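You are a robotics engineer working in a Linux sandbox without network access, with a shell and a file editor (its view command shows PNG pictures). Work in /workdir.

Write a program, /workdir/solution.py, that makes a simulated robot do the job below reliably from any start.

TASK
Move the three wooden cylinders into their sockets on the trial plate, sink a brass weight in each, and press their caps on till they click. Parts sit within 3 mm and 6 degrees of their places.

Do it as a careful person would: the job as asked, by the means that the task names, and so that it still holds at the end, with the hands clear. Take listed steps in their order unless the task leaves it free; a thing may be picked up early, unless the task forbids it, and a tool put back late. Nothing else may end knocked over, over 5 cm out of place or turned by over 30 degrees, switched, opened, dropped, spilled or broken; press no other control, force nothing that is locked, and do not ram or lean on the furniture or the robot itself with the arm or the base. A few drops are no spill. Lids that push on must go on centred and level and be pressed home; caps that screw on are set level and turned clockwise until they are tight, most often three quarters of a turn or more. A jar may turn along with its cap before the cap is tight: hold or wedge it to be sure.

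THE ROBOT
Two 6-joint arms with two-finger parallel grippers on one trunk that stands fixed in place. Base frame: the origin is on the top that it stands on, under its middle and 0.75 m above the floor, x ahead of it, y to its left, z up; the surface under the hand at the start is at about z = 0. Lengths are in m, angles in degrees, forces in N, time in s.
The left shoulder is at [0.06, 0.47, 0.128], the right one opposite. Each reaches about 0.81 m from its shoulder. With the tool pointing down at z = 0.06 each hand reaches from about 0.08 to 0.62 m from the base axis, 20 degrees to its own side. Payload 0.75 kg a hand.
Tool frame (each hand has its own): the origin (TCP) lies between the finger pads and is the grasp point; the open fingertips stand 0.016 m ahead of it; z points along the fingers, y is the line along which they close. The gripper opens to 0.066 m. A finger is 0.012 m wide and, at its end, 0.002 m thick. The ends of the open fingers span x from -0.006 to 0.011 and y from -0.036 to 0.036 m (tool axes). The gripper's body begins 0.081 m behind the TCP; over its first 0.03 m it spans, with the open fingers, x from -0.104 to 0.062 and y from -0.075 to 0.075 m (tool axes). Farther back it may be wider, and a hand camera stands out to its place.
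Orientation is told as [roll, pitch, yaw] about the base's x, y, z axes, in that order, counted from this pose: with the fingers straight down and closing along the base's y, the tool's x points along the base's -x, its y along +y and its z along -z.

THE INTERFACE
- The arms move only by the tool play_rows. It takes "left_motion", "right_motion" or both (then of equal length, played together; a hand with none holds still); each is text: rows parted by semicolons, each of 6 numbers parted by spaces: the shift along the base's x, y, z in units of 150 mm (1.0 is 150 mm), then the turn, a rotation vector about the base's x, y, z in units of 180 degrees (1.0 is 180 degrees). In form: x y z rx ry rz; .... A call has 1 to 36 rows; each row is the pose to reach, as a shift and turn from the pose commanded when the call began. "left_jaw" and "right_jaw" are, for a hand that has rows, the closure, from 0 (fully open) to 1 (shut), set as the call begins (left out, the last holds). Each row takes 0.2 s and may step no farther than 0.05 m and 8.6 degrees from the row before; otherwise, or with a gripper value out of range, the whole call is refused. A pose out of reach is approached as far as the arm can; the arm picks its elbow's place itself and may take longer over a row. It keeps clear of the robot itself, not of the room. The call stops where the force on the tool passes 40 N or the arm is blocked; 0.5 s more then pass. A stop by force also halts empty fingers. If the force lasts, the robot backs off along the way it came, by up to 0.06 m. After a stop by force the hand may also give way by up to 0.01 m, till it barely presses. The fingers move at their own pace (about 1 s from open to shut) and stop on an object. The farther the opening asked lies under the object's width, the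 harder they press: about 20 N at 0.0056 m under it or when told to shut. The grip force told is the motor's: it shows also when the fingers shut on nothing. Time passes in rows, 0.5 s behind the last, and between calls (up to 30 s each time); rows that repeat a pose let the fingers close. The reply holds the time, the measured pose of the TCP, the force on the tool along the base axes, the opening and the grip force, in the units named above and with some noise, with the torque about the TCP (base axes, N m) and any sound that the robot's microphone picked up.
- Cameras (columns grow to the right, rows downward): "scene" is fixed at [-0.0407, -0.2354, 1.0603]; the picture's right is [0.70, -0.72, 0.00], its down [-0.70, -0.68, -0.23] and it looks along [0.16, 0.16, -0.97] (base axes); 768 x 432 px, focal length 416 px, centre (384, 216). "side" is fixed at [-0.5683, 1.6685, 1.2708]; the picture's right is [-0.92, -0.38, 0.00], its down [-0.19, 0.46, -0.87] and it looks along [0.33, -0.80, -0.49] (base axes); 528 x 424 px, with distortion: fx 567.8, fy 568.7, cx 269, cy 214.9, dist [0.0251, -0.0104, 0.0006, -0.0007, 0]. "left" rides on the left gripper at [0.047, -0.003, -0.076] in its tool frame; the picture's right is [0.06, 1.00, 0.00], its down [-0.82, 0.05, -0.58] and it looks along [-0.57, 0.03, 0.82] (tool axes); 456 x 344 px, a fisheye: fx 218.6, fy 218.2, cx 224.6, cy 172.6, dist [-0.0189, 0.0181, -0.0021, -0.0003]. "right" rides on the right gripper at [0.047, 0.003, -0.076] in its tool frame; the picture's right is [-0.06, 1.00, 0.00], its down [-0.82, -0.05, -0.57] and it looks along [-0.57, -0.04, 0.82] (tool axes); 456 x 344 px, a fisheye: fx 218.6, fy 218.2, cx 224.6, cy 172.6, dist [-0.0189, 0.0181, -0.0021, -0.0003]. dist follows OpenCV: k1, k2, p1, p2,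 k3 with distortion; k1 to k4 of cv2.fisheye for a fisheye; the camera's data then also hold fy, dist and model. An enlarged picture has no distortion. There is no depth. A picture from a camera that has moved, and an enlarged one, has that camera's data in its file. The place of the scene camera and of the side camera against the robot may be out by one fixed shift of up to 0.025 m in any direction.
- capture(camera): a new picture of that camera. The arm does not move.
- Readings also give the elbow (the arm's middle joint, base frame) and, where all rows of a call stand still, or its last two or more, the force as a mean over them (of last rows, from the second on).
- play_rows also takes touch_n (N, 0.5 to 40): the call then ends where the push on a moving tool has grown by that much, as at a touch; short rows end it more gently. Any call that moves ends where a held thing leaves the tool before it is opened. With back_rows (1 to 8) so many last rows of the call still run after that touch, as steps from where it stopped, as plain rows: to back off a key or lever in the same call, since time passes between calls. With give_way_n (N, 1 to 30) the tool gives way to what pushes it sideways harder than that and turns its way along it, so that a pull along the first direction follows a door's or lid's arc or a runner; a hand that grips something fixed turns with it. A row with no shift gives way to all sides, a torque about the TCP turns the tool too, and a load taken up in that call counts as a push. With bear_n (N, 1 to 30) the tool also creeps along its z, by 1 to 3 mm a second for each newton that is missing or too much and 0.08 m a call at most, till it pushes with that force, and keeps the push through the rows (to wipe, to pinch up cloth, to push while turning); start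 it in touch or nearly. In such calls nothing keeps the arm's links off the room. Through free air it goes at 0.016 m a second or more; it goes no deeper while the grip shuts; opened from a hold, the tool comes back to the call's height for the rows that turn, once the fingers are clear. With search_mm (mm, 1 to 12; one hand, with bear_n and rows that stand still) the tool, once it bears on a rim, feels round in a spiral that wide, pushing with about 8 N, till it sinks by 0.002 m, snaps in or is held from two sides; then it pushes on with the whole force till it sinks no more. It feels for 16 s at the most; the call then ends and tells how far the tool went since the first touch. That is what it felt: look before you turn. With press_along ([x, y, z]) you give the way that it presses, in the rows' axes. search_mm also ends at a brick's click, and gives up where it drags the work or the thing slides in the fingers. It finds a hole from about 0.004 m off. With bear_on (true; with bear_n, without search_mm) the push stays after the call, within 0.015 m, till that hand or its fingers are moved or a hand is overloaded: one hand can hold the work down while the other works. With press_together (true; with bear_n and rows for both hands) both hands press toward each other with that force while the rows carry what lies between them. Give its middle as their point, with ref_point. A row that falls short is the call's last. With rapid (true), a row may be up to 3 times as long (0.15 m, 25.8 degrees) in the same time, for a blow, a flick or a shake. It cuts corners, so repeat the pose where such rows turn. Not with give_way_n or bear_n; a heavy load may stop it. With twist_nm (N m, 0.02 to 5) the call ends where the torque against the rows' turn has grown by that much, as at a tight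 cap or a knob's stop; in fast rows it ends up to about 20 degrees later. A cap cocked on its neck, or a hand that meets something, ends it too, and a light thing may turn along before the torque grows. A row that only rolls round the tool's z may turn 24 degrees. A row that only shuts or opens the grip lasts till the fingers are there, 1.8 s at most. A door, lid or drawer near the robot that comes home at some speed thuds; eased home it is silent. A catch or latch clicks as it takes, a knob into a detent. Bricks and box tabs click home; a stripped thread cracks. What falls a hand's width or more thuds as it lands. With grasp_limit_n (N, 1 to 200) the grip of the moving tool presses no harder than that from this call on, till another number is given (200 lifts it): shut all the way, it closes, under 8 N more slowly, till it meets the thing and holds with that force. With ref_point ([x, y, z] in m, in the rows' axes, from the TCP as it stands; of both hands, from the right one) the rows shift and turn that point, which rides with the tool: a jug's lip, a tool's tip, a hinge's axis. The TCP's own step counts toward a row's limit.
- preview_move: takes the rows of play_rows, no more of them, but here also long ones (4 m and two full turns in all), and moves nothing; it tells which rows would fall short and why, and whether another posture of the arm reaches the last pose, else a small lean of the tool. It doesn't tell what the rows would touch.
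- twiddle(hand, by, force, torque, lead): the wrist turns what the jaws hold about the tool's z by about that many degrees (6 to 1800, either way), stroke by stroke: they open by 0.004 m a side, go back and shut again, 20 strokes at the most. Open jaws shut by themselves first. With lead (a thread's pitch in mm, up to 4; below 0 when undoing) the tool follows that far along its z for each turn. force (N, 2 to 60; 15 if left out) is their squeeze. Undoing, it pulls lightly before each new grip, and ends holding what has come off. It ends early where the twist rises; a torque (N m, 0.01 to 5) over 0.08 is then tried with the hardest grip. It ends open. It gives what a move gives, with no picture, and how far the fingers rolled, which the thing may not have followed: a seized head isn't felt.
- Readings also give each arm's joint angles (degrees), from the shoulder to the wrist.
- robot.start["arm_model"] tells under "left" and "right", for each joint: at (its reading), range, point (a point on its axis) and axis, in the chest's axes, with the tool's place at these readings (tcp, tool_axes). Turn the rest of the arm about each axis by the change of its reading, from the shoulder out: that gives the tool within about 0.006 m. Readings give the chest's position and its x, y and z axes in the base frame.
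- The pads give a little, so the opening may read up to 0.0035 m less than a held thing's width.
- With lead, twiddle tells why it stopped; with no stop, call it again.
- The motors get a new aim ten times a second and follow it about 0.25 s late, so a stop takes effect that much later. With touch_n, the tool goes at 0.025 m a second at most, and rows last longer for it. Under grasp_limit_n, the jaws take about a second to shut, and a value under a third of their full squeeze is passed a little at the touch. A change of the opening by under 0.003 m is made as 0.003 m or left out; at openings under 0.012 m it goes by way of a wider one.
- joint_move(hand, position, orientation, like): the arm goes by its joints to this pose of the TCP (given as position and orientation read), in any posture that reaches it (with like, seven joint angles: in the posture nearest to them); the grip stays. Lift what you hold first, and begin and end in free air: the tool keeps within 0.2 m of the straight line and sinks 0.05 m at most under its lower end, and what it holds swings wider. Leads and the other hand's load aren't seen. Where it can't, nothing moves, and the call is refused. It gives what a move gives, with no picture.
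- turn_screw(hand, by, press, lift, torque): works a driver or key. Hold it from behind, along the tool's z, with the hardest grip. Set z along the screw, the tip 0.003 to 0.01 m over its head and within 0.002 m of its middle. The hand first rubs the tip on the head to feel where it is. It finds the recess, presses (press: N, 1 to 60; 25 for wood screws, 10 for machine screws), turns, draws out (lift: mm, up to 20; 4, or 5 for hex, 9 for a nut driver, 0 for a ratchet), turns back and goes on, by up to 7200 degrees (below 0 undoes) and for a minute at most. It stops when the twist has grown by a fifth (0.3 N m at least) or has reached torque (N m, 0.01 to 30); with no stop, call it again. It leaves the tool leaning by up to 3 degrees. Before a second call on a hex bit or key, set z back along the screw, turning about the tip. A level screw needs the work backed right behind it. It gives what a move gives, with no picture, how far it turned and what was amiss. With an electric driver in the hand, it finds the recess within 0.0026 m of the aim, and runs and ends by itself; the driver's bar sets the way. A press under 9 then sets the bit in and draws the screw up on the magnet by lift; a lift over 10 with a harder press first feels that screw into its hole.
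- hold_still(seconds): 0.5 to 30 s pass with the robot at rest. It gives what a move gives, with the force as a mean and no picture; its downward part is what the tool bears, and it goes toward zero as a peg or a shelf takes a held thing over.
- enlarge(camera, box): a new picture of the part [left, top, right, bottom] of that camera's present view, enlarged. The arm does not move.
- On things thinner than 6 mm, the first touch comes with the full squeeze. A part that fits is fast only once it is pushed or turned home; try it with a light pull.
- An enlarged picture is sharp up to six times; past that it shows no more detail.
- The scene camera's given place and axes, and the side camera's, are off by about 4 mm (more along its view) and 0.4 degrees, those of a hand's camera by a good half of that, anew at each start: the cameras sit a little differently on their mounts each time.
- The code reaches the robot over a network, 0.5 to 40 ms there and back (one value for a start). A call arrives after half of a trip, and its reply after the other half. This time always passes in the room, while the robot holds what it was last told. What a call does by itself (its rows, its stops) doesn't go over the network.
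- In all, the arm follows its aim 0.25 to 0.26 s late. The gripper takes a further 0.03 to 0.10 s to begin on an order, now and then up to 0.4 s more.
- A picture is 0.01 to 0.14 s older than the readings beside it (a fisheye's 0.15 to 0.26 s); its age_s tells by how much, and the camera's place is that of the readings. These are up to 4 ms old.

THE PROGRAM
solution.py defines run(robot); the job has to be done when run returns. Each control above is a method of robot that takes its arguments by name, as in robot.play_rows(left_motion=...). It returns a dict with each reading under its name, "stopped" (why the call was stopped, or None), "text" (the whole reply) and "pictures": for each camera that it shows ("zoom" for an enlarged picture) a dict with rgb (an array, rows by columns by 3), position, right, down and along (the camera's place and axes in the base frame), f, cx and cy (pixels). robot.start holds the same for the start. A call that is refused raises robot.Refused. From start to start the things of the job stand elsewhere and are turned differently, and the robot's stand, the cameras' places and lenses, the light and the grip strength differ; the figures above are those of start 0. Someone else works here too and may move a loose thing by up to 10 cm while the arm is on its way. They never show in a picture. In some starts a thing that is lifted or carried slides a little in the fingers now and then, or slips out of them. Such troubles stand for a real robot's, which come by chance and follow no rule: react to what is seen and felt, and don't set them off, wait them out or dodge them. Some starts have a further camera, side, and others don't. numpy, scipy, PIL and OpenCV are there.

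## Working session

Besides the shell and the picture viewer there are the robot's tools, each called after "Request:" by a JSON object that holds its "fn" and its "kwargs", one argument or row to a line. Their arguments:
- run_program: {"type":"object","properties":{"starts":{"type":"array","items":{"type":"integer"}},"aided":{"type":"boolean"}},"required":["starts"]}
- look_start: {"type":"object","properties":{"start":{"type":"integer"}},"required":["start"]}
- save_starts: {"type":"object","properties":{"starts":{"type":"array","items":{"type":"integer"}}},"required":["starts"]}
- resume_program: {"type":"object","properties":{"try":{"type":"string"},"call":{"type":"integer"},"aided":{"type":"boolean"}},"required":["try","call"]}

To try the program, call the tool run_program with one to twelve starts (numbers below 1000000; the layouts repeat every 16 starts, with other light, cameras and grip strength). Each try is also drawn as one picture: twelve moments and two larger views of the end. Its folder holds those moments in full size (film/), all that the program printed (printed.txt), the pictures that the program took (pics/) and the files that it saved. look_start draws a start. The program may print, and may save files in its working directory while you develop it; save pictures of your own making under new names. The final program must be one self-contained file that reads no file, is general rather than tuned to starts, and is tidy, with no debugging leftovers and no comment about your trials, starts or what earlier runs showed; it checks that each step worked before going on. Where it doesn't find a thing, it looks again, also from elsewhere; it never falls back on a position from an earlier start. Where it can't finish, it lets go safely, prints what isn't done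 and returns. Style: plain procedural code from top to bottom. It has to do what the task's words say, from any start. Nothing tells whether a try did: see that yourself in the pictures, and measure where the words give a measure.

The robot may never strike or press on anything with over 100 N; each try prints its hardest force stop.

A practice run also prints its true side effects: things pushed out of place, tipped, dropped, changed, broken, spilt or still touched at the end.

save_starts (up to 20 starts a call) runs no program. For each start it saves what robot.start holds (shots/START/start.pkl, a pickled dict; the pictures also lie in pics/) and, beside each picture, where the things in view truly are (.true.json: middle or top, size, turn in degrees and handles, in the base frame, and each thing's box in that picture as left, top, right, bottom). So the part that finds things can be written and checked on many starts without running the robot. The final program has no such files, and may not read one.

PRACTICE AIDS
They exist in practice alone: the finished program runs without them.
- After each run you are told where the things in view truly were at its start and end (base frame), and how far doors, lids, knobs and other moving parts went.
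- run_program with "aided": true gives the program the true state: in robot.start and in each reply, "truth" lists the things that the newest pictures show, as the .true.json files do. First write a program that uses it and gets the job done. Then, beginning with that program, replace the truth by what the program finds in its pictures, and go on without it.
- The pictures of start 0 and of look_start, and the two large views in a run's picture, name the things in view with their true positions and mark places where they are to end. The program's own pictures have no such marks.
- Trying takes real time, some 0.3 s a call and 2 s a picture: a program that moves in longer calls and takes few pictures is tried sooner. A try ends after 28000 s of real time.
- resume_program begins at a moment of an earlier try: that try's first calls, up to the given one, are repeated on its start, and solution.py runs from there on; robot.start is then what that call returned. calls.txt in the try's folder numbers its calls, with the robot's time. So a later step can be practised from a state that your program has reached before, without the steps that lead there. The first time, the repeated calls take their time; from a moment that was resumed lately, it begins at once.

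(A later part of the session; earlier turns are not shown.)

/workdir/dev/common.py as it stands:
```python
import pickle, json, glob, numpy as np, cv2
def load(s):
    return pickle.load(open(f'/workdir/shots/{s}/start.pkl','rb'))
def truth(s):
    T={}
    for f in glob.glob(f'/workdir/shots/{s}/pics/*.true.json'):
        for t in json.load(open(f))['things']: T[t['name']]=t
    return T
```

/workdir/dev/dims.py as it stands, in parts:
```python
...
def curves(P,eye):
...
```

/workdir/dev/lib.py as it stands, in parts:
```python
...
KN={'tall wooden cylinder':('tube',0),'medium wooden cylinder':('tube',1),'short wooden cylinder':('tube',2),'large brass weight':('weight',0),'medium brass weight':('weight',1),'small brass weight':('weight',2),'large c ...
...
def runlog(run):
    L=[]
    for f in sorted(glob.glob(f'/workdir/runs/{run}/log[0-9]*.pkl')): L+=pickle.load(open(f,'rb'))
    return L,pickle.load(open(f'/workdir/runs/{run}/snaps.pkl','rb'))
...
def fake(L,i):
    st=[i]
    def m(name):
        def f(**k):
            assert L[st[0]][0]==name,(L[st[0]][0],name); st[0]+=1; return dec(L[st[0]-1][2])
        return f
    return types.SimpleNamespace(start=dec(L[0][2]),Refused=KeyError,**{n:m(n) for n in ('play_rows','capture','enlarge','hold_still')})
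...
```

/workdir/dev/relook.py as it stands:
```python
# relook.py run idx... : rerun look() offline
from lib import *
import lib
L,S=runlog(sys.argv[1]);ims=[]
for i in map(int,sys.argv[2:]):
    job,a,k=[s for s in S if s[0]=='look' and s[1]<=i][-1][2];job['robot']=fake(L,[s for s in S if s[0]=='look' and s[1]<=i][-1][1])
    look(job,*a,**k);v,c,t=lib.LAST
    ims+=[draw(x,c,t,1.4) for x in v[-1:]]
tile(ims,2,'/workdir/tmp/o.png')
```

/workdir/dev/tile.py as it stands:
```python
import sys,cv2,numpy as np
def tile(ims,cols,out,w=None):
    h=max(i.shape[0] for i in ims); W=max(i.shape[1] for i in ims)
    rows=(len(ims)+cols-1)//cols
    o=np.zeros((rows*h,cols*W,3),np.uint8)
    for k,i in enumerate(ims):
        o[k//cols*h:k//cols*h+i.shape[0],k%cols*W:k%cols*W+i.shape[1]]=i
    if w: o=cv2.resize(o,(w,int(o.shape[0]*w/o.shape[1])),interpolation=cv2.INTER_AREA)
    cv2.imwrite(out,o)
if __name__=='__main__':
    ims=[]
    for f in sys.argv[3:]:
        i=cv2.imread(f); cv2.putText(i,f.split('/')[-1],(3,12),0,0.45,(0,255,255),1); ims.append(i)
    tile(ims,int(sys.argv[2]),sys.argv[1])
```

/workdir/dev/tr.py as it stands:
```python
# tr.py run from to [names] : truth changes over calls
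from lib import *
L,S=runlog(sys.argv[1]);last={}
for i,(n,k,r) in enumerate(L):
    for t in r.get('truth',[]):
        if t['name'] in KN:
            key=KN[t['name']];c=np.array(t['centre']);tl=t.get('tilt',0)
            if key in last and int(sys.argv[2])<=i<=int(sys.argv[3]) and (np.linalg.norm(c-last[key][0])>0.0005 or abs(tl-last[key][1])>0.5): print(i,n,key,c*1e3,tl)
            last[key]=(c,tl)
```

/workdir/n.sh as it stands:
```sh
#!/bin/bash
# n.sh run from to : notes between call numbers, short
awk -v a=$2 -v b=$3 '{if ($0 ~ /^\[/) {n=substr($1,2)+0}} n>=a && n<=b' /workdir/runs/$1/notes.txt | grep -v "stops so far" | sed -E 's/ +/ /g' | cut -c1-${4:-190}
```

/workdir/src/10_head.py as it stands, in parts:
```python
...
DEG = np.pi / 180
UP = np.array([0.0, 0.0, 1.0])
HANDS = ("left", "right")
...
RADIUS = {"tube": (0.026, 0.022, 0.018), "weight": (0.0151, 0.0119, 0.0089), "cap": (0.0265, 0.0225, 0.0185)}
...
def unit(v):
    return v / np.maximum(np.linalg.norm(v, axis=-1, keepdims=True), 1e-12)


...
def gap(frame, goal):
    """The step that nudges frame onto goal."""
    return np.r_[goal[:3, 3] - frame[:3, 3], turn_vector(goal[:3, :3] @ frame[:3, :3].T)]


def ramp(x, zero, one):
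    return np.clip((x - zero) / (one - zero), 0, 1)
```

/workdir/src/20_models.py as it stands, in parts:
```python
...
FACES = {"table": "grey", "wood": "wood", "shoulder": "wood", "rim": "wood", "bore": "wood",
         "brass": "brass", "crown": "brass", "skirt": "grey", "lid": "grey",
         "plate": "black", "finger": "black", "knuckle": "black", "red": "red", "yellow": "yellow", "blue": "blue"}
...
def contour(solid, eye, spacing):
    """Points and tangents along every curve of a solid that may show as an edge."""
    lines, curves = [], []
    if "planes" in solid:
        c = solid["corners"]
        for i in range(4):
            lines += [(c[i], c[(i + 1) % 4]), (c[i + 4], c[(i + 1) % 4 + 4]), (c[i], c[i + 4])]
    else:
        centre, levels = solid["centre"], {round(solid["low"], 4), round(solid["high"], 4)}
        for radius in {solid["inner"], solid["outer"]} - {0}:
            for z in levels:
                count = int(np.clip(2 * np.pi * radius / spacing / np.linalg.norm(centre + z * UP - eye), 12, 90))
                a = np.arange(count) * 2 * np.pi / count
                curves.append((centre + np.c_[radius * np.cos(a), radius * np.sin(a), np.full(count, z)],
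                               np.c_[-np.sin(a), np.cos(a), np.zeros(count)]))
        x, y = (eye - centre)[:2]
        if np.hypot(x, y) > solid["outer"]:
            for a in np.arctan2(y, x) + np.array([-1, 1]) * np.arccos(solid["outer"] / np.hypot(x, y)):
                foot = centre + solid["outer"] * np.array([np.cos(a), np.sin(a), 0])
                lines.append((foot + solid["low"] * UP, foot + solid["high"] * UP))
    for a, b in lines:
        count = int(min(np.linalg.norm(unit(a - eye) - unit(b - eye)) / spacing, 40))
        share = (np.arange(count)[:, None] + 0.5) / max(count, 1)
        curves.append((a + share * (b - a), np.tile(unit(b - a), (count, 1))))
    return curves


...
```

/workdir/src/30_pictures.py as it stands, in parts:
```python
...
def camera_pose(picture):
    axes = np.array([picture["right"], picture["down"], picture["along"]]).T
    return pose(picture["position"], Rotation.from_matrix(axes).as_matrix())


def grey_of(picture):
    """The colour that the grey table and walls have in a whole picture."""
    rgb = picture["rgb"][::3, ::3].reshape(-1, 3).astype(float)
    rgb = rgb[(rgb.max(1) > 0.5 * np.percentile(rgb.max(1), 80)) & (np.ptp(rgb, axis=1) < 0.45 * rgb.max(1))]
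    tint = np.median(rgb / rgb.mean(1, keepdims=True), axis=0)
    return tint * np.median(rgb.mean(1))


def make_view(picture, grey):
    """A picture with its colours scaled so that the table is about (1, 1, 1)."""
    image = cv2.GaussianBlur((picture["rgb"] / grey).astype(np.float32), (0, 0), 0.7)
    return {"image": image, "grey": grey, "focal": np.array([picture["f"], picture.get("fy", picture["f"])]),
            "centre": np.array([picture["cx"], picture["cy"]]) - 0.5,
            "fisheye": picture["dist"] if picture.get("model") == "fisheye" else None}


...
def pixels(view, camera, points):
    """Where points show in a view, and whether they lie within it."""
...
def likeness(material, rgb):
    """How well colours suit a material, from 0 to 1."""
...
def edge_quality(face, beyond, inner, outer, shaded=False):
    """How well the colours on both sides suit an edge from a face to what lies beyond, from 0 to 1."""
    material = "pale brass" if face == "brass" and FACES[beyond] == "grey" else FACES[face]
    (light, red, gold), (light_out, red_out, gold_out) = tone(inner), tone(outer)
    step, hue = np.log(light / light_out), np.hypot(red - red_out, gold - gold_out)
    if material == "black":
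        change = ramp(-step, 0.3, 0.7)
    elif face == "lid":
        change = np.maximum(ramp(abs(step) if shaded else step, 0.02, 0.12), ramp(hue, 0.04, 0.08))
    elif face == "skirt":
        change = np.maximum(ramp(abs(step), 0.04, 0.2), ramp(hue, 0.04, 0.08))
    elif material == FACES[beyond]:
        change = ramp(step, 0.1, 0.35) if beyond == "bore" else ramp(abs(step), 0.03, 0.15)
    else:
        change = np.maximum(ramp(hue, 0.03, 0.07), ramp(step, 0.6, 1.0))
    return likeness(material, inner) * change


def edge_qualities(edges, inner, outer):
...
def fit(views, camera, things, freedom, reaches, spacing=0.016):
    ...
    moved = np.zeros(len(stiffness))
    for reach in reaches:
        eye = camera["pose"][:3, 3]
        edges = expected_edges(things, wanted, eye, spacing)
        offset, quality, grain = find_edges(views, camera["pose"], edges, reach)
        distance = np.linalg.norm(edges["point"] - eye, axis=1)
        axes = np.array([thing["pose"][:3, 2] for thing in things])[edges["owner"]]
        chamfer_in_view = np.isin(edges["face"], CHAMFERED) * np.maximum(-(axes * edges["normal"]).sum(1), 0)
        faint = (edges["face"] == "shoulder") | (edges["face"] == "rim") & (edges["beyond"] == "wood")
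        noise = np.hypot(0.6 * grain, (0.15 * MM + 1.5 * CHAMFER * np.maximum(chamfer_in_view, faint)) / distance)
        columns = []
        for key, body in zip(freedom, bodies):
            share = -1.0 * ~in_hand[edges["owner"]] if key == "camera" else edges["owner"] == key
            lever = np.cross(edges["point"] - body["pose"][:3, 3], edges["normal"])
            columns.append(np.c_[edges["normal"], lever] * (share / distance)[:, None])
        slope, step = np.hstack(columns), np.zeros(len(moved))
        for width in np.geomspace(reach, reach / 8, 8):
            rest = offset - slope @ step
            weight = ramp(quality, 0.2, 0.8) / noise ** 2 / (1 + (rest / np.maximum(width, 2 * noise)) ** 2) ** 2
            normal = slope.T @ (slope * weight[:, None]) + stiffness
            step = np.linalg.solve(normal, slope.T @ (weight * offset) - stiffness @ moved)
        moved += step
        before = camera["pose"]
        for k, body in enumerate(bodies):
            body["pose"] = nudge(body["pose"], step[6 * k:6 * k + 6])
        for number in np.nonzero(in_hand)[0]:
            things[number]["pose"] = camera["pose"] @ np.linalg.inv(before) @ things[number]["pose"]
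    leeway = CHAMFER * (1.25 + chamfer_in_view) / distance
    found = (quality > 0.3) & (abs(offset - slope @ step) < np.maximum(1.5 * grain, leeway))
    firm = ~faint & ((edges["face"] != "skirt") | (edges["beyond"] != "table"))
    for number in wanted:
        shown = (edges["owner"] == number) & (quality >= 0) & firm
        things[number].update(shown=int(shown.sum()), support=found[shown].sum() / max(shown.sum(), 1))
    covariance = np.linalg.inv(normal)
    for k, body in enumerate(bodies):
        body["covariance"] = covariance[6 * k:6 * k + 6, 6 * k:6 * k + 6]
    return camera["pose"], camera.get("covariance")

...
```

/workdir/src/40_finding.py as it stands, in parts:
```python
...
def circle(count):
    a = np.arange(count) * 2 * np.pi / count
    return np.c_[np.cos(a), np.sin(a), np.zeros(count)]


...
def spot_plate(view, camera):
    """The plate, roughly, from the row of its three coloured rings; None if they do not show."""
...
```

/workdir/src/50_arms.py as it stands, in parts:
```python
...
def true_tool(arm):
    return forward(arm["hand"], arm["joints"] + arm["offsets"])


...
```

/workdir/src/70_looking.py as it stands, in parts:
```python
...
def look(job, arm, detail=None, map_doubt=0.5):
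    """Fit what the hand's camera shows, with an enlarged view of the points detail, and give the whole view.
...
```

View /workdir/tmp/o.png

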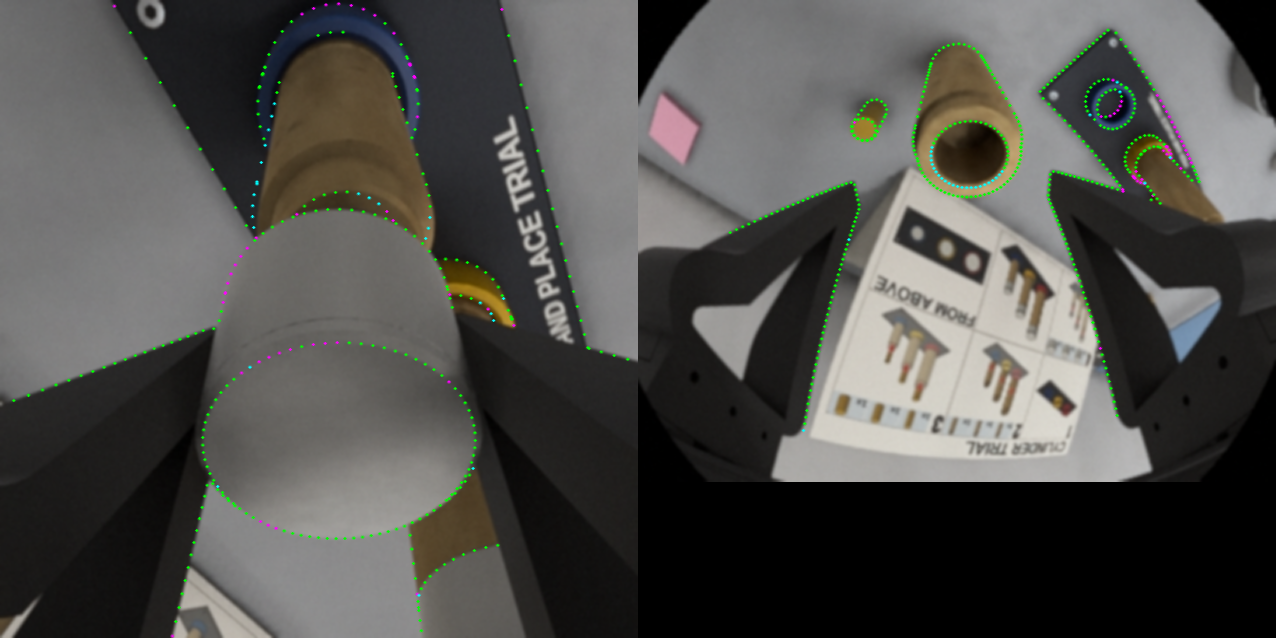

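```bash
cd /workdir && cp tmp/20_bak.py src/20_models.py && python - <<'E'
p='src/20_models.py'; s=open(p).read()
s=s.replace("""        share = (np.arange(count)[:, None] + 0.5) / max(count, 1)
        curves.append((a + share * (b - a), np.tile(unit(b - a), (count, 1))))
""","""        share = (np.arange(count)[:, None] + 0.5) * np.linalg.norm(a - eye)
        share /= share + (np.arange(count, 0, -1)[:, None] - 0.5) * np.linalg.norm(b - eye)
        curves.append((a + share * (b - a), np.tile(unit(b - a), (count, 1))))
""")
open(p,'w').write(s)
p='src/30_pictures.py'; s=open(p).read()
s=s.replace("""        faint = (edges["face"] == "shoulder") | (edges["face"] == "rim") & (edges["beyond"] == "wood")
""","""        faint = np.isin(edges["face"], ("shoulder", "rim")) & np.isin(edges["beyond"], ("wood", "bore"))
""")
s=s.replace("""            weight = ramp(quality, 0.2, 0.8) / noise ** 2""","""            weight = trust / noise ** 2""")
s=s.replace("""        columns = []
""","""        trust = ramp(quality, 0.2, 0.8) * (~faint | (reach <= reaches[-2]))
        columns = []
""")
s=s.replace("""    firm = ~faint & (""","""    firm = (~faint | (edges["beyond"] == "bore")) & (""")
open(p,'w').write(s)
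E
cd dev; OMP_NUM_THREADS=1 python replay2.py 1 012_start3 012_start15 012_start0 012_start1; OMP_NUM_THREADS=1 python relook.py 012_start1 686 746
```

```text
tube 29 mean [-0.27 -0.22  0.31] std [0.55 0.84 0.39] p50/90/max [0.78 1.28 3.36]
weight 25 mean [ 0.19 -0.16 -0.28] std [0.57 0.73 0.38] p50/90/max [0.66 1.4  2.47]
cap 35 mean [-0.07  0.33 -0.27] std [0.41 0.48 0.56] p50/90/max [0.62 1.12 1.37]
012_start15 84 tube 1 [-0.41 -3.33  0.77] 0.83 0.87
012_start3 446 weight 1 [ 0.   -2.47 -0.19] 0.93 0.77
012_start3 84 tube 1 [-1.51 -1.78 -0.35] 0.91 0.81
012_start3 454 weight 1 [1.89 0.99 0.41] 0.95 0.79
012_start1 556 weight 0 [ 0.94 -1.17 -0.61] 0.99 0.75
012_start3 799 cap 0 [ 0.25  1.35 -0.56] 0.97 0.91
012_start0 307 tube 2 [-0.89 -0.97  0.66] 0.94 0.84
012_start3 984 cap 0 [-0.26  1.25 -1.42] 0.97 0.91
   look 0 d [ 3.5 -2.7 -1.6] [-0.4  0.4  0.6] p:0.77/133 t0:0.79/24 t1:0.91/11 t2:0.88/32 w0:0.42/12 c2:0.90/113 c1:1.00/40
   look 0 d [ 0.1 -0.9 -0.2] [-0.   0.  -0.2] p:0.95/21 t0:0.99/83 w0:0.50/2 c0:1.00/109
```

```bash
cd /workdir/dev; OMP_NUM_THREADS=1 python relook.py 012_start15 84 88;  python tr.py 012_start15 80 90; ../n.sh 012_start15 76 92
```

```text
   look 0 d [ 0.1 -1.7  0.7] [-0.1 -0.2  0.2] p:0.83/84 t1:0.87/231 t2:0.82/34 w0:0.95/60 c1:0.78/9
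   look 0 d [-0.4 -2.8  0.1] [-0.1 -0.1  0. ] p:0.75/77 t1:0.87/231 t2:0.79/34 w0:0.95/60 c1:0.78/9
81 enlarge ('tube', 1) [114. -20. 114.] 0
82 play_rows ('tube', 1) [115. -20. 109.] 0
83 play_rows ('tube', 1) [115. -20. 108.] 0
86 play_rows ('tube', 1) [117. -19. 108.] 0
87 play_rows ('tube', 1) [116. -19. 108.] 0
88 play_rows ('tube', 1) [113. -20. 108.] 1
89 play_rows ('tube', 1) [114. -21. 108.] 0
90 play_rows ('tube', 1) [115. -20. 108.] 0
[77 43s] look [ 0.3 -0.1 1.3] [ 0.6 -0.4 -0.2] p:0.83/96 t1:0.91/214 t2:0.55/22 w0:0.79/52 grip [ 3.2 -0. 8.4] [-10.3 -0.1]
[81 45s] look [ 0.4 0.4 -0.4] [-0. 0.3 0.1] p:0.90/101 t1:0.93/215 t2:0.63/30 w0:0.92/60 grip [3.1 0. 8.5] [-10.2 -0.2]
[81 45s] hover 31 off [-0.7 0.1 0.3] lean 0.4
[85 47s] look [0.3 0. 0.4] [0.1 0.1 0.1] p:0.88/102 t1:0.89/215 t2:0.77/31 w0:0.95/60 c1:0.78/9 grip [ 3.1 -0. 8.5] [-10.2 -0.1]
[85 47s] hover 25 off [-0.1 -0.6 0.6] lean 0.2
```

View /workdir/tmp/o.png

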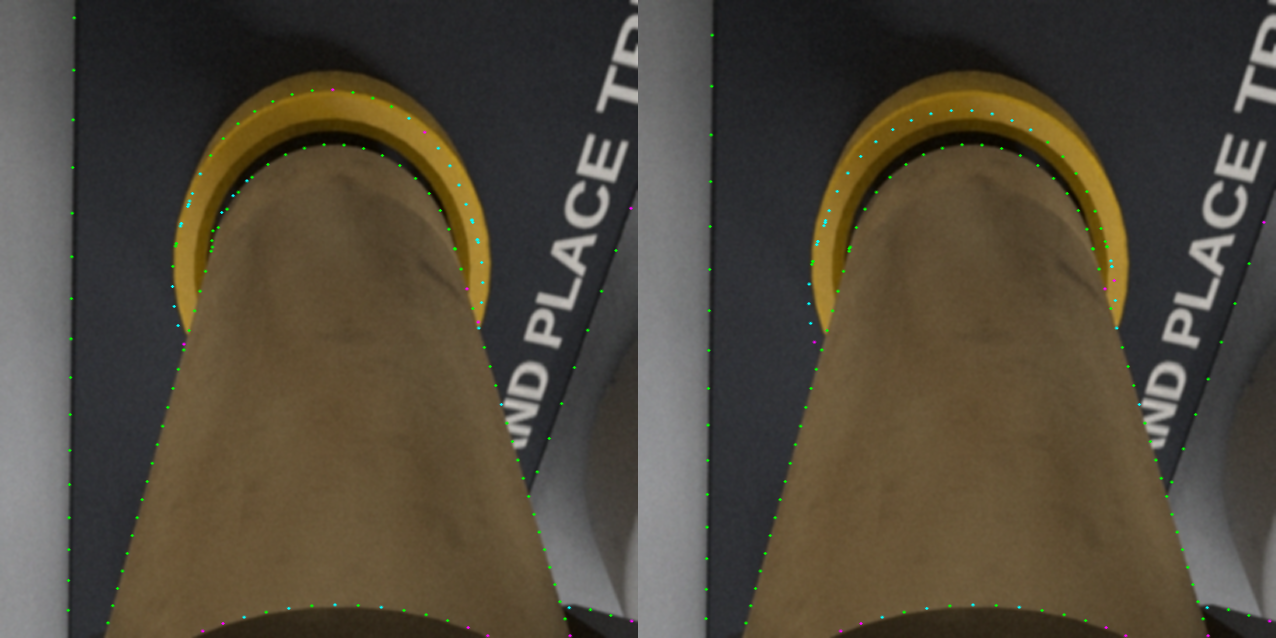

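```bash
cd /workdir && python - <<'E'
p='src/30_pictures.py'; s=open(p).read()
s=s.replace("""        change = np.maximum(ramp(hue, 0.03, 0.07), ramp(step, 0.6, 1.0))
""","""        change = np.maximum(ramp(hue, 0.03, 0.07), ramp(step, 0.6, 1.0))
        if FACES[beyond] in ("grey", "black"):
            change = change * (1 - 0.8 * likeness(FACES[face], outer))
""")
open(p,'w').write(s)
E
cd dev; OMP_NUM_THREADS=1 python replay2.py 1 012_start3 012_start15 012_start0 012_start1; cat > replay3.py <<'E'
# replay3.py step RUNS : rerun all looks offline; supports
from lib import *
import lib
from multiprocessing import Pool
lib.note_look=lambda *a:None
def one(run):
    L,S=runlog(run); out=[]
    for s in [s for s in S if s[0]=='look'][::int(sys.argv[1])]:
        job,a,k=s[2]; job['robot']=fake(L,s[1]); arm=a[0]; off0,d0=arm['offsets'],arm['doubt']; t0=true_tool(arm)
        lib.look(job,*a,**k); e=arm['offsets']-off0
        out.append((run,s[1],[(t['kind'],t.get('size'),t['seen']['support'],t['seen']['shown'],t is arm['held']) for t in (job['plate'],*job['parts'])],gap(t0,true_tool(arm)),arm['offsets']/DEG,arm['hand']))
    return out
if __name__=='__main__':
    R=sum(Pool(2).map(one,sys.argv[2:],1),[]); pickle.dump(R,open('/workdir/tmp/r3.pkl','wb'))
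    for kind in ('plate',*RADIUS):
      for held in (False,True):
        x=[(t[2],r[0][-7:],r[1],t[1]) for r in R for t in r[2] if t[0]==kind and t[3]>=30 and t[4]==held]
        if x: print(kind,held,len(x),np.percentile([a[0] for a in x],[1,5,25,50]),[f"{a[1]}:{a[2]}:{a[3]}:{a[0]:.2f}" for a in sorted(x)[:5]])
    G=np.array([r[3] for r in R]); print('corr mm',np.percentile(np.linalg.norm(G[:,:3],axis=1)*1e3,[50,90,99]),'deg',np.percentile(np.linalg.norm(G[:,3:],axis=1)/DEG,[50,90,99]))
    for run in sys.argv[2:]:
        for h in HANDS:
            O=np.array([r[4] for r in R if r[0]==run and r[5]==h]); print(run,h,np.median(O,0),np.percentile(abs(O-np.median(O,0)),95,axis=0))
E
time OMP_NUM_THREADS=1 python replay3.py 1 012_start3 012_start15 012_start0 012_start1
```

```text
tube 29 mean [-0.25 -0.12  0.3 ] std [0.55 0.6  0.38] p50/90/max [0.75 1.15 2.34]
weight 25 mean [ 0.19 -0.15 -0.27] std [0.57 0.72 0.37] p50/90/max [0.65 1.39 2.49]
cap 35 mean [-0.08  0.33 -0.27] std [0.41 0.48 0.56] p50/90/max [0.62 1.13 1.38]
012_start3 446 weight 1 [ 0.01 -2.49 -0.21] 0.94 0.76
012_start3 84 tube 1 [-1.51 -1.78 -0.33] 0.91 0.79
012_start3 454 weight 1 [1.88 0.98 0.41] 0.95 0.79
012_start1 556 weight 0 [ 0.94 -1.16 -0.6 ] 0.99 0.75
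012_start3 799 cap 0 [ 0.24  1.36 -0.54] 0.97 0.91
012_start0 307 tube 2 [-0.9  -0.97  0.66] 0.96 0.83
012_start3 984 cap 0 [-0.27  1.26 -1.43] 0.97 0.91
012_start3 1054 cap 0 [-1.04  0.73 -0.66] 0.95 0.90
plate False 335 [0.57 0.72 0.84 0.93] ['_start3:59:None:0.54', '_start3:45:None:0.54', '_start3:43:None:0.55', '_start3:41:None:0.56', '_start3:48:None:0.60']
tube False 378 [0.67 0.72 0.87 0.95] ['_start3:353:1:0.45', '_start3:26:1:0.60', 'start15:285:0:0.61', '_start0:303:0:0.62', '_start3:27:1:0.68']
tube True 76 [0.74 0.75 0.79 0.82] ['_start0:132:0:0.73', '_start0:250:2:0.74', '_start0:239:2:0.75', '_start0:287:2:0.75', '_start0:257:2:0.75']
weight False 233 [0.47 0.8  0.88 0.93] ['start15:350:0:0.02', '_start0:157:2:0.40', 'start15:379:2:0.43', '_start1:714:0:0.57', 'start15:205:2:0.73']
weight True 49 [0.67 0.7  0.74 0.77] ['start15:403:1:0.65', '_start1:456:2:0.68', '_start3:384:0:0.70', 'start15:407:1:0.72', 'start15:417:1:0.72']
cap False 85 [0.2  0.42 0.84 0.96] ['_start3:757:0:0.20', '_start3:761:0:0.21', '_start3:701:0:0.41', '_start3:744:0:0.41', '_start3:713:0:0.42']
cap True 61 [0.73 0.8  0.89 0.91] ['_start3:1076:0:0.70', '_start3:566:2:0.76', '_start3:574:2:0.78', '_start3:919:0:0.80', '_start3:570:2:0.81']
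corr mm [ 2.35  6.31 19.13] deg [0.34 1.24 5.63]
012_start3 left [ 2.6  -0.95  0.96 -5.65 -1.65  5.49] [ 1.19  6.06 11.36  1.15 20.14 14.9 ]
012_start3 right [-1.63 -1.18  1.05  4.55 -2.41 -0.95] [1.56 0.92 1.17 0.83 1.37 2.24]
012_start15 left [-1.63  0.08 -0.11  2.91  0.97 -0.76] [3.24 2.91 4.   0.54 0.81 2.79]
012_start15 right [ 0.94 -1.48  1.64  2.07 -1.29  6.69] [1.03 1.23 1.17 0.72 2.65 1.29]
012_start0 left [-2.28 -0.61  0.93  4.3  -0.87 -3.46] [0.58 0.87 1.37 0.37 0.87 1.13]
012_start0 right [ 1.73 -0.33 -0.19 -1.07 -1.4   2.57] [0.72 0.85 0.91 2.14 0.9  1.4 ]
012_start1 left [-1.04  1.37 -1.48  2.05  2.09 -3.14] [0.83 2.79 2.71 1.56 2.53 2.68]
012_start1 right [ 2.29 -1.11  1.4  -1.94 -1.43  4.17] [1.27 1.47 0.94 1.57 1.07 4.6 ]
real	0m42.874s
user	1m9.480s
sys	0m1.921s
```

```bash
cd /workdir/dev && cat common.py tile.py; cat > t23.py <<'E'
from lib import *
ims=[]
for s in range(16):
    st=load(s); p=st['pictures']['scene']; print(s,np.round(p['position'],3),np.round(p['along'],2),round(p['f']),list(st['pictures']))
for s in (0,1,2,3,4,5): ims.append(load(s)['pictures']['scene']['rgb'][:,:,::-1].copy())
tile(ims,2,'/workdir/tmp/o.png',1536)
E
python t23.py
```

```text
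import pickle, json, glob, numpy as np, cv2
def load(s):
    return pickle.load(open(f'/workdir/shots/{s}/start.pkl','rb'))
def truth(s):
    T={}
    for f in glob.glob(f'/workdir/shots/{s}/pics/*.true.json'):
        for t in json.load(open(f))['things']: T[t['name']]=t
    return T
import sys,cv2,numpy as np
def tile(ims,cols,out,w=None):
    h=max(i.shape[0] for i in ims); W=max(i.shape[1] for i in ims)
    rows=(len(ims)+cols-1)//cols
    o=np.zeros((rows*h,cols*W,3),np.uint8)
    for k,i in enumerate(ims):
        o[k//cols*h:k//cols*h+i.shape[0],k%cols*W:k%cols*W+i.shape[1]]=i
    if w: o=cv2.resize(o,(w,int(o.shape[0]*w/o.shape[1])),interpolation=cv2.INTER_AREA)
    cv2.imwrite(out,o)
if __name__=='__main__':
    ims=[]
    for f in sys.argv[3:]:
        i=cv2.imread(f); cv2.putText(i,f.split('/')[-1],(3,12),0,0.45,(0,255,255),1); ims.append(i)
    tile(ims,int(sys.argv[2]),sys.argv[1])
0 [-0.04 -0.23  1.06] [ 0.16  0.16 -0.97] 416 ['scene', 'right', 'left', 'side']
1 [ 0.34 -0.08  1.36] [-0.14  0.07 -0.99] 594 ['scene', 'right', 'left', 'side']
2 [-0.04 -0.02  1.08] [ 0.17  0.06 -0.98] 594 ['scene', 'right', 'left', 'side']
3 [-0.2   0.05  1.04] [ 0.41 -0.04 -0.91] 560 ['scene', 'right', 'left', 'side']
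4 [-0.01  0.13  1.02] [ 0.29 -0.17 -0.94] 516 ['scene', 'right', 'left', 'side']
5 [0.06 0.1  1.09] [ 0.23 -0.15 -0.96] 525 ['scene', 'right', 'left', 'side']
6 [-0.08  0.05  1.08] [ 0.23 -0.06 -0.97] 444 ['scene', 'right', 'left', 'side']
7 [ 0.04 -0.01  1.1 ] [ 0.16 -0.07 -0.98] 353 ['scene', 'right', 'left', 'side']
8 [0.39 0.15 1.03] [-0.24 -0.11 -0.96] 412 ['scene', 'right', 'left', 'side']
9 [ 0.27 -0.23  1.07] [-0.02  0.19 -0.98] 356 ['scene', 'right', 'left', 'side']
10 [-0.1  -0.15  1.02] [ 0.2   0.11 -0.97] 470 ['scene', 'right', 'left', 'side']
11 [-0.02  0.03  1.02] [ 0.25 -0.11 -0.96] 547 ['scene', 'right', 'left', 'side']
12 [-0.05 -0.23  0.97] [ 0.24  0.21 -0.95] 422 ['scene', 'right', 'left', 'side']
13 [0.17 0.24 1.41] [ 0.08 -0.21 -0.97] 594 ['scene', 'right', 'left', 'side']
14 [-0.13 -0.08  0.99] [ 0.28 -0.01 -0.96] 537 ['scene', 'right', 'left', 'side']
15 [ 0.12 -0.06  1.15] [ 0.04  0.12 -0.99] 365 ['scene', 'right', 'left', 'side']
```

View /workdir/tmp/o.png

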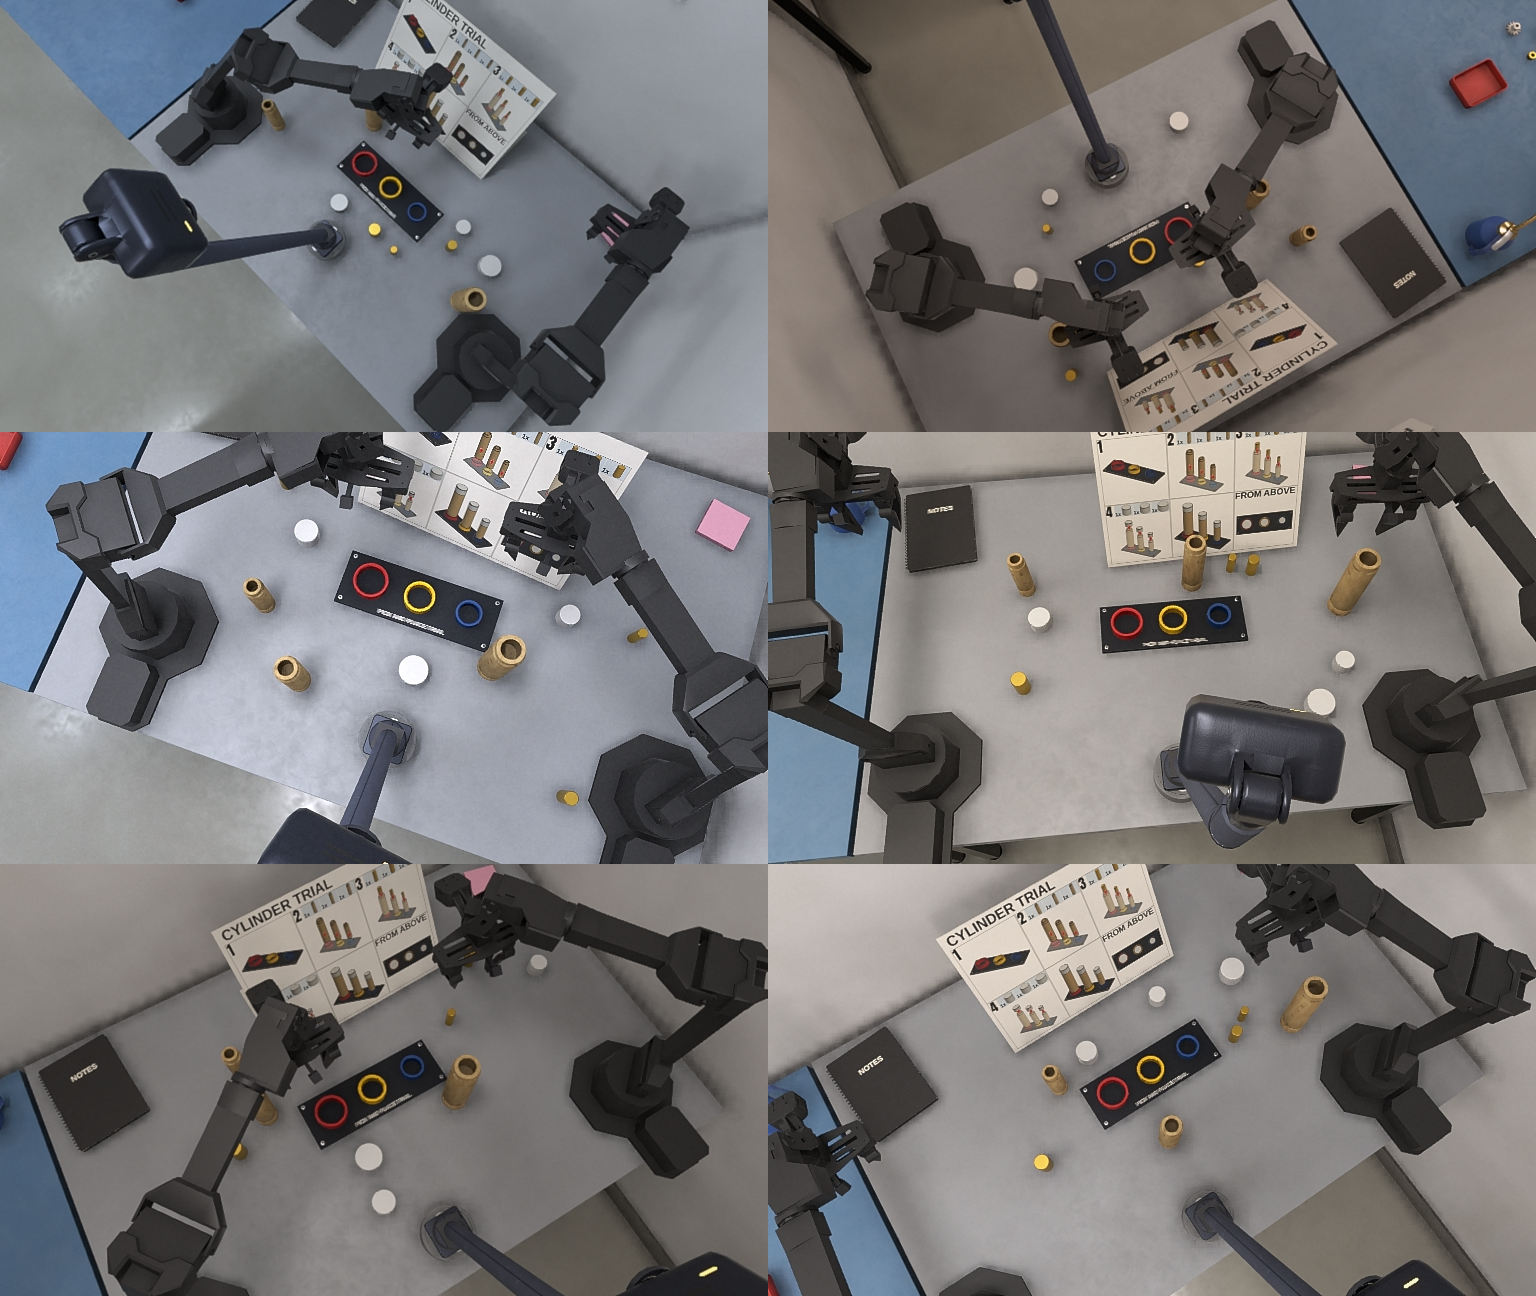

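```bash
cd /workdir/dev && cat > t24.py <<'E'
from lib import *
def tri(obs):
    A=0;b=0
    for s,u,v in obs:
        p=load(s)['pictures']['scene'];c=camera_pose(p);d=unit(c[:3,:3]@np.array([(u-p['cx'])/p['f'],(v-p['cy'])/p['f'],1]));M=np.eye(3)-np.outer(d,d);A=A+M;b=b+M@c[:3,3]
    return np.linalg.solve(A,b)
np.set_printoptions(precision=3)
print(tri([(0,189,226),(3,522,277),(4,708,407),(5,643,419)]))
print(tri([(0,85,235),(3,492,365)]), tri([(0,112,172),(3,422,266)]), tri([(0,140,274),(3,573,295)]))
L,S=runlog('011_start15'); print(L[0][2]['pictures']['scene']['position'])
import glob; print(glob.glob('/workdir/runs/*start21'))
E
python t24.py; cat ../runs/*start21/pics/000_scene.json | head -30
```

```text
[-0.101 -0.046  0.672]
[-0.162 -0.014  0.725] [-0.108  0.015  0.731] [-0.138 -0.071  0.736]
[ 0.119 -0.063  1.146]
['/workdir/runs/010_start21']
{"position": [0.075, -0.0094, 1.0976], "right": [0.0654, -0.9979, 0.0], "down": [-0.9882, -0.0647, -0.1391], "along": [0.1388, 0.0091, -0.9903], "f": 523.9, "cx": 384.0, "cy": 216.0, "age_s": 0.074}
```

Request:
{"fn": "save_starts", "kwargs": {
  "starts": [100,101,102,103,104,105,106,107,108,109,110,111,112,113,114,115,116,117,118,119]
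}}

```text
shots/100: start.pkl, pics/000_scene.true.json, pics/000_right.true.json, pics/000_left.true.json, pics/000_side.true.json
shots/101: start.pkl, pics/000_scene.true.json, pics/000_right.true.json, pics/000_left.true.json, pics/000_side.true.json
shots/102: start.pkl, pics/000_scene.true.json, pics/000_right.true.json, pics/000_left.true.json, pics/000_side.true.json
shots/103: start.pkl, pics/000_scene.true.json, pics/000_right.true.json, pics/000_left.true.json, pics/000_side.true.json
shots/104: start.pkl, pics/000_scene.true.json, pics/000_right.true.json, pics/000_left.true.json, pics/000_side.true.json
shots/105: start.pkl, pics/000_scene.true.json, pics/000_right.true.json, pics/000_left.true.json, pics/000_side.true.json
shots/106: start.pkl, pics/000_scene.true.json, pics/000_right.true.json, pics/000_left.true.json, pics/000_side.true.json
shots/107: start.pkl, pics/000_scene.true.json, pics/000_right.true.json, pics/000_left.true.json, pics/000_side.true.json
shots/108: start.pkl, pics/000_scene.true.json, pics/000_right.true.json, pics/000_left.true.json, pics/000_side.true.json
shots/109: start.pkl, pics/000_scene.true.json, pics/000_right.true.json, pics/000_left.true.json, pics/000_side.true.json
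shots/110: start.pkl, pics/000_scene.true.json, pics/000_right.true.json, pics/000_left.true.json, pics/000_side.true.json
shots/111: start.pkl, pics/000_scene.true.json, pics/000_right.true.json, pics/000_left.true.json, pics/000_side.true.json
shots/112: start.pkl, pics/000_scene.true.json, pics/000_right.true.json, pics/000_left.true.json, pics/000_side.true.json
shots/113: start.pkl, pics/000_scene.true.json, pics/000_right.true.json, pics/000_left.true.json, pics/000_side.true.json
shots/114: start.pkl, pics/000_scene.true.json, pics/000_right.true.json, pics/000_left.true.json, pics/000_side.true.json
shots/115: start.pkl, pics/000_scene.true.json, pics/000_right.true.json, pics/000_left.true.json, pics/000_side.true.json
shots/116: start.pkl, pics/000_scene.true.json, pics/000_right.true.json, pics/000_left.true.json, pics/000_side.true.json
shots/117: start.pkl, pics/000_scene.true.json, pics/000_right.true.json, pics/000_left.true.json, pics/000_side.true.json
shots/118: start.pkl, pics/000_scene.true.json, pics/000_right.true.json, pics/000_left.true.json, pics/000_side.true.json
shots/119: start.pkl, pics/000_scene.true.json, pics/000_right.true.json, pics/000_left.true.json, pics/000_side.true.json
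```

```bash
cd /workdir/dev && cat > t25.py <<'E'
from lib import *
ims=[]
for s in range(100,120):
    st=load(s); p=st['pictures']['scene']; T=truth(s);T0=truth(s%16)
    d=[np.linalg.norm(np.array(T[n]['centre'])-T0[n]['centre']) for n in KN if n in T and n in T0]
    v=make_view(p,grey_of(p));c=camera_pose(p);pl=spot_plate(v,c)
    print(s,np.round(p['position'],2),round(p['f']),len(st['pictures']),'same layout',max(d).round(3),len(d),None if pl is None else pl['pose'][:2,3].round(3),np.round(st['left_position'],2),np.round(load(s%16)['left_position'],2))
    o=p['rgb'][:,:,::-1].copy()
    for cen,r in (((-0.125,-0.025,0.695),0.075),):
        cen=np.array(cen);d=unit(cen-c[:3,3]);a=unit(np.cross(d,UP));b=np.cross(d,a);P=cen+r*(circle(60)[:,:1]*a+circle(60)[:,1:2]*b)
        for u in pixels(v,c,P)[0]:
            if abs(u).max()<3000: cv2.circle(o,(int(u[0]),int(u[1])),3,(0,255,0),-1)
    ims.append(o)
tile(ims,4,'/workdir/tmp/o.png',1536)
E
python t25.py
```

```text
100 [ 0.06 -0.43  1.  ] 449 4 same layout 0.001 9 [ 0.32 -0.04] [0.34 0.09 0.22] [0.34 0.09 0.22]
101 [ 0.11 -0.08  1.01] 434 4 same layout 0.001 9 [ 0.32 -0.08] [0.29 0.02 0.22] [0.39 0.47 0.2 ]
102 [0.01 0.21 1.07] 446 4 same layout 0.0 9 [ 0.32 -0.01] [0.35 0.04 0.21] [0.34 0.08 0.22]
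103 [ 0.02 -0.02  1.09] 488 4 same layout 0.001 9 [ 0.3 -0. ] [0.35 0.03 0.21] [0.35 0.05 0.21]
104 [-0.14  0.08  1.  ] 479 4 same layout 0.001 9 [0.27 0.01] [0.33 0.13 0.22] [0.37 0.19 0.22]
105 [0.1  0.07 1.07] 501 4 same layout 0.0 9 [ 0.31 -0.05] [0.34 0.1  0.22] [0.34 0.1  0.22]
106 [-0.16 -0.1   1.01] 532 4 same layout 0.001 9 [0.26 0.02] [0.29 0.04 0.26] [0.34 0.1  0.22]
107 [-0.07 -0.36  0.99] 512 4 same layout 0.001 9 [ 0.26 -0.06] [0.29 0.02 0.21] [0.29 0.01 0.21]
108 [-0.11 -0.01  1.36] 589 4 same layout 0.001 9 [ 0.32 -0.02] [0.34 0.11 0.22] [0.34 0.09 0.22]
109 [-0.18  0.12  1.37] 594 4 same layout 0.0 9 [ 0.31 -0.02] [0.34 0.08 0.22] [0.34 0.08 0.24]
110 [ 0.09 -0.04  1.03] 485 4 same layout 0.0 9 [ 0.22 -0.04] [0.35 0.06 0.22] [0.29 0.02 0.22]
111 [-0.31 -0.12  1.42] 594 4 same layout 0.001 9 [ 0.14 -0.01] [0.39 0.47 0.2 ] [0.39 0.47 0.2 ]
112 [-0.06  0.03  1.07] 406 4 same layout 0.0 9 [ 0.21 -0.01] [0.29 0.01 0.21] [0.29 0.02 0.21]
113 [ 0.26 -0.02  1.02] 461 4 same layout 0.0 9 [0.21 0.  ] [0.34 0.08 0.24] [0.28 0.09 0.28]
114 [-0.21  0.12  1.39] 594 4 same layout 0.001 9 [0.25 0.01] [0.39 0.24 0.22] [0.32 0.16 0.27]
115 [-0.18 -0.31  1.34] 535 4 same layout 0.001 9 [ 0.32 -0.  ] [0.29 0.01 0.21] [0.4  0.47 0.29]
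116 [ 0.32 -0.09  1.43] 594 4 same layout 0.0 9 [ 0.3  -0.01] [0.28 0.06 0.27] [0.34 0.09 0.22]
117 [-0.04  0.    1.07] 539 4 same layout 0.001 9 [ 0.29 -0.07] [0.39 0.47 0.2 ] [0.39 0.47 0.2 ]
118 [0.26 0.06 1.46] 474 4 same layout 0.001 9 [ 0.31 -0.02] [0.29 0.02 0.21] [0.34 0.08 0.22]
119 [-0.04  0.21  1.04] 377 4 same layout 0.001 9 [ 0.32 -0.04] [0.29 0.   0.21] [0.35 0.05 0.21]
```

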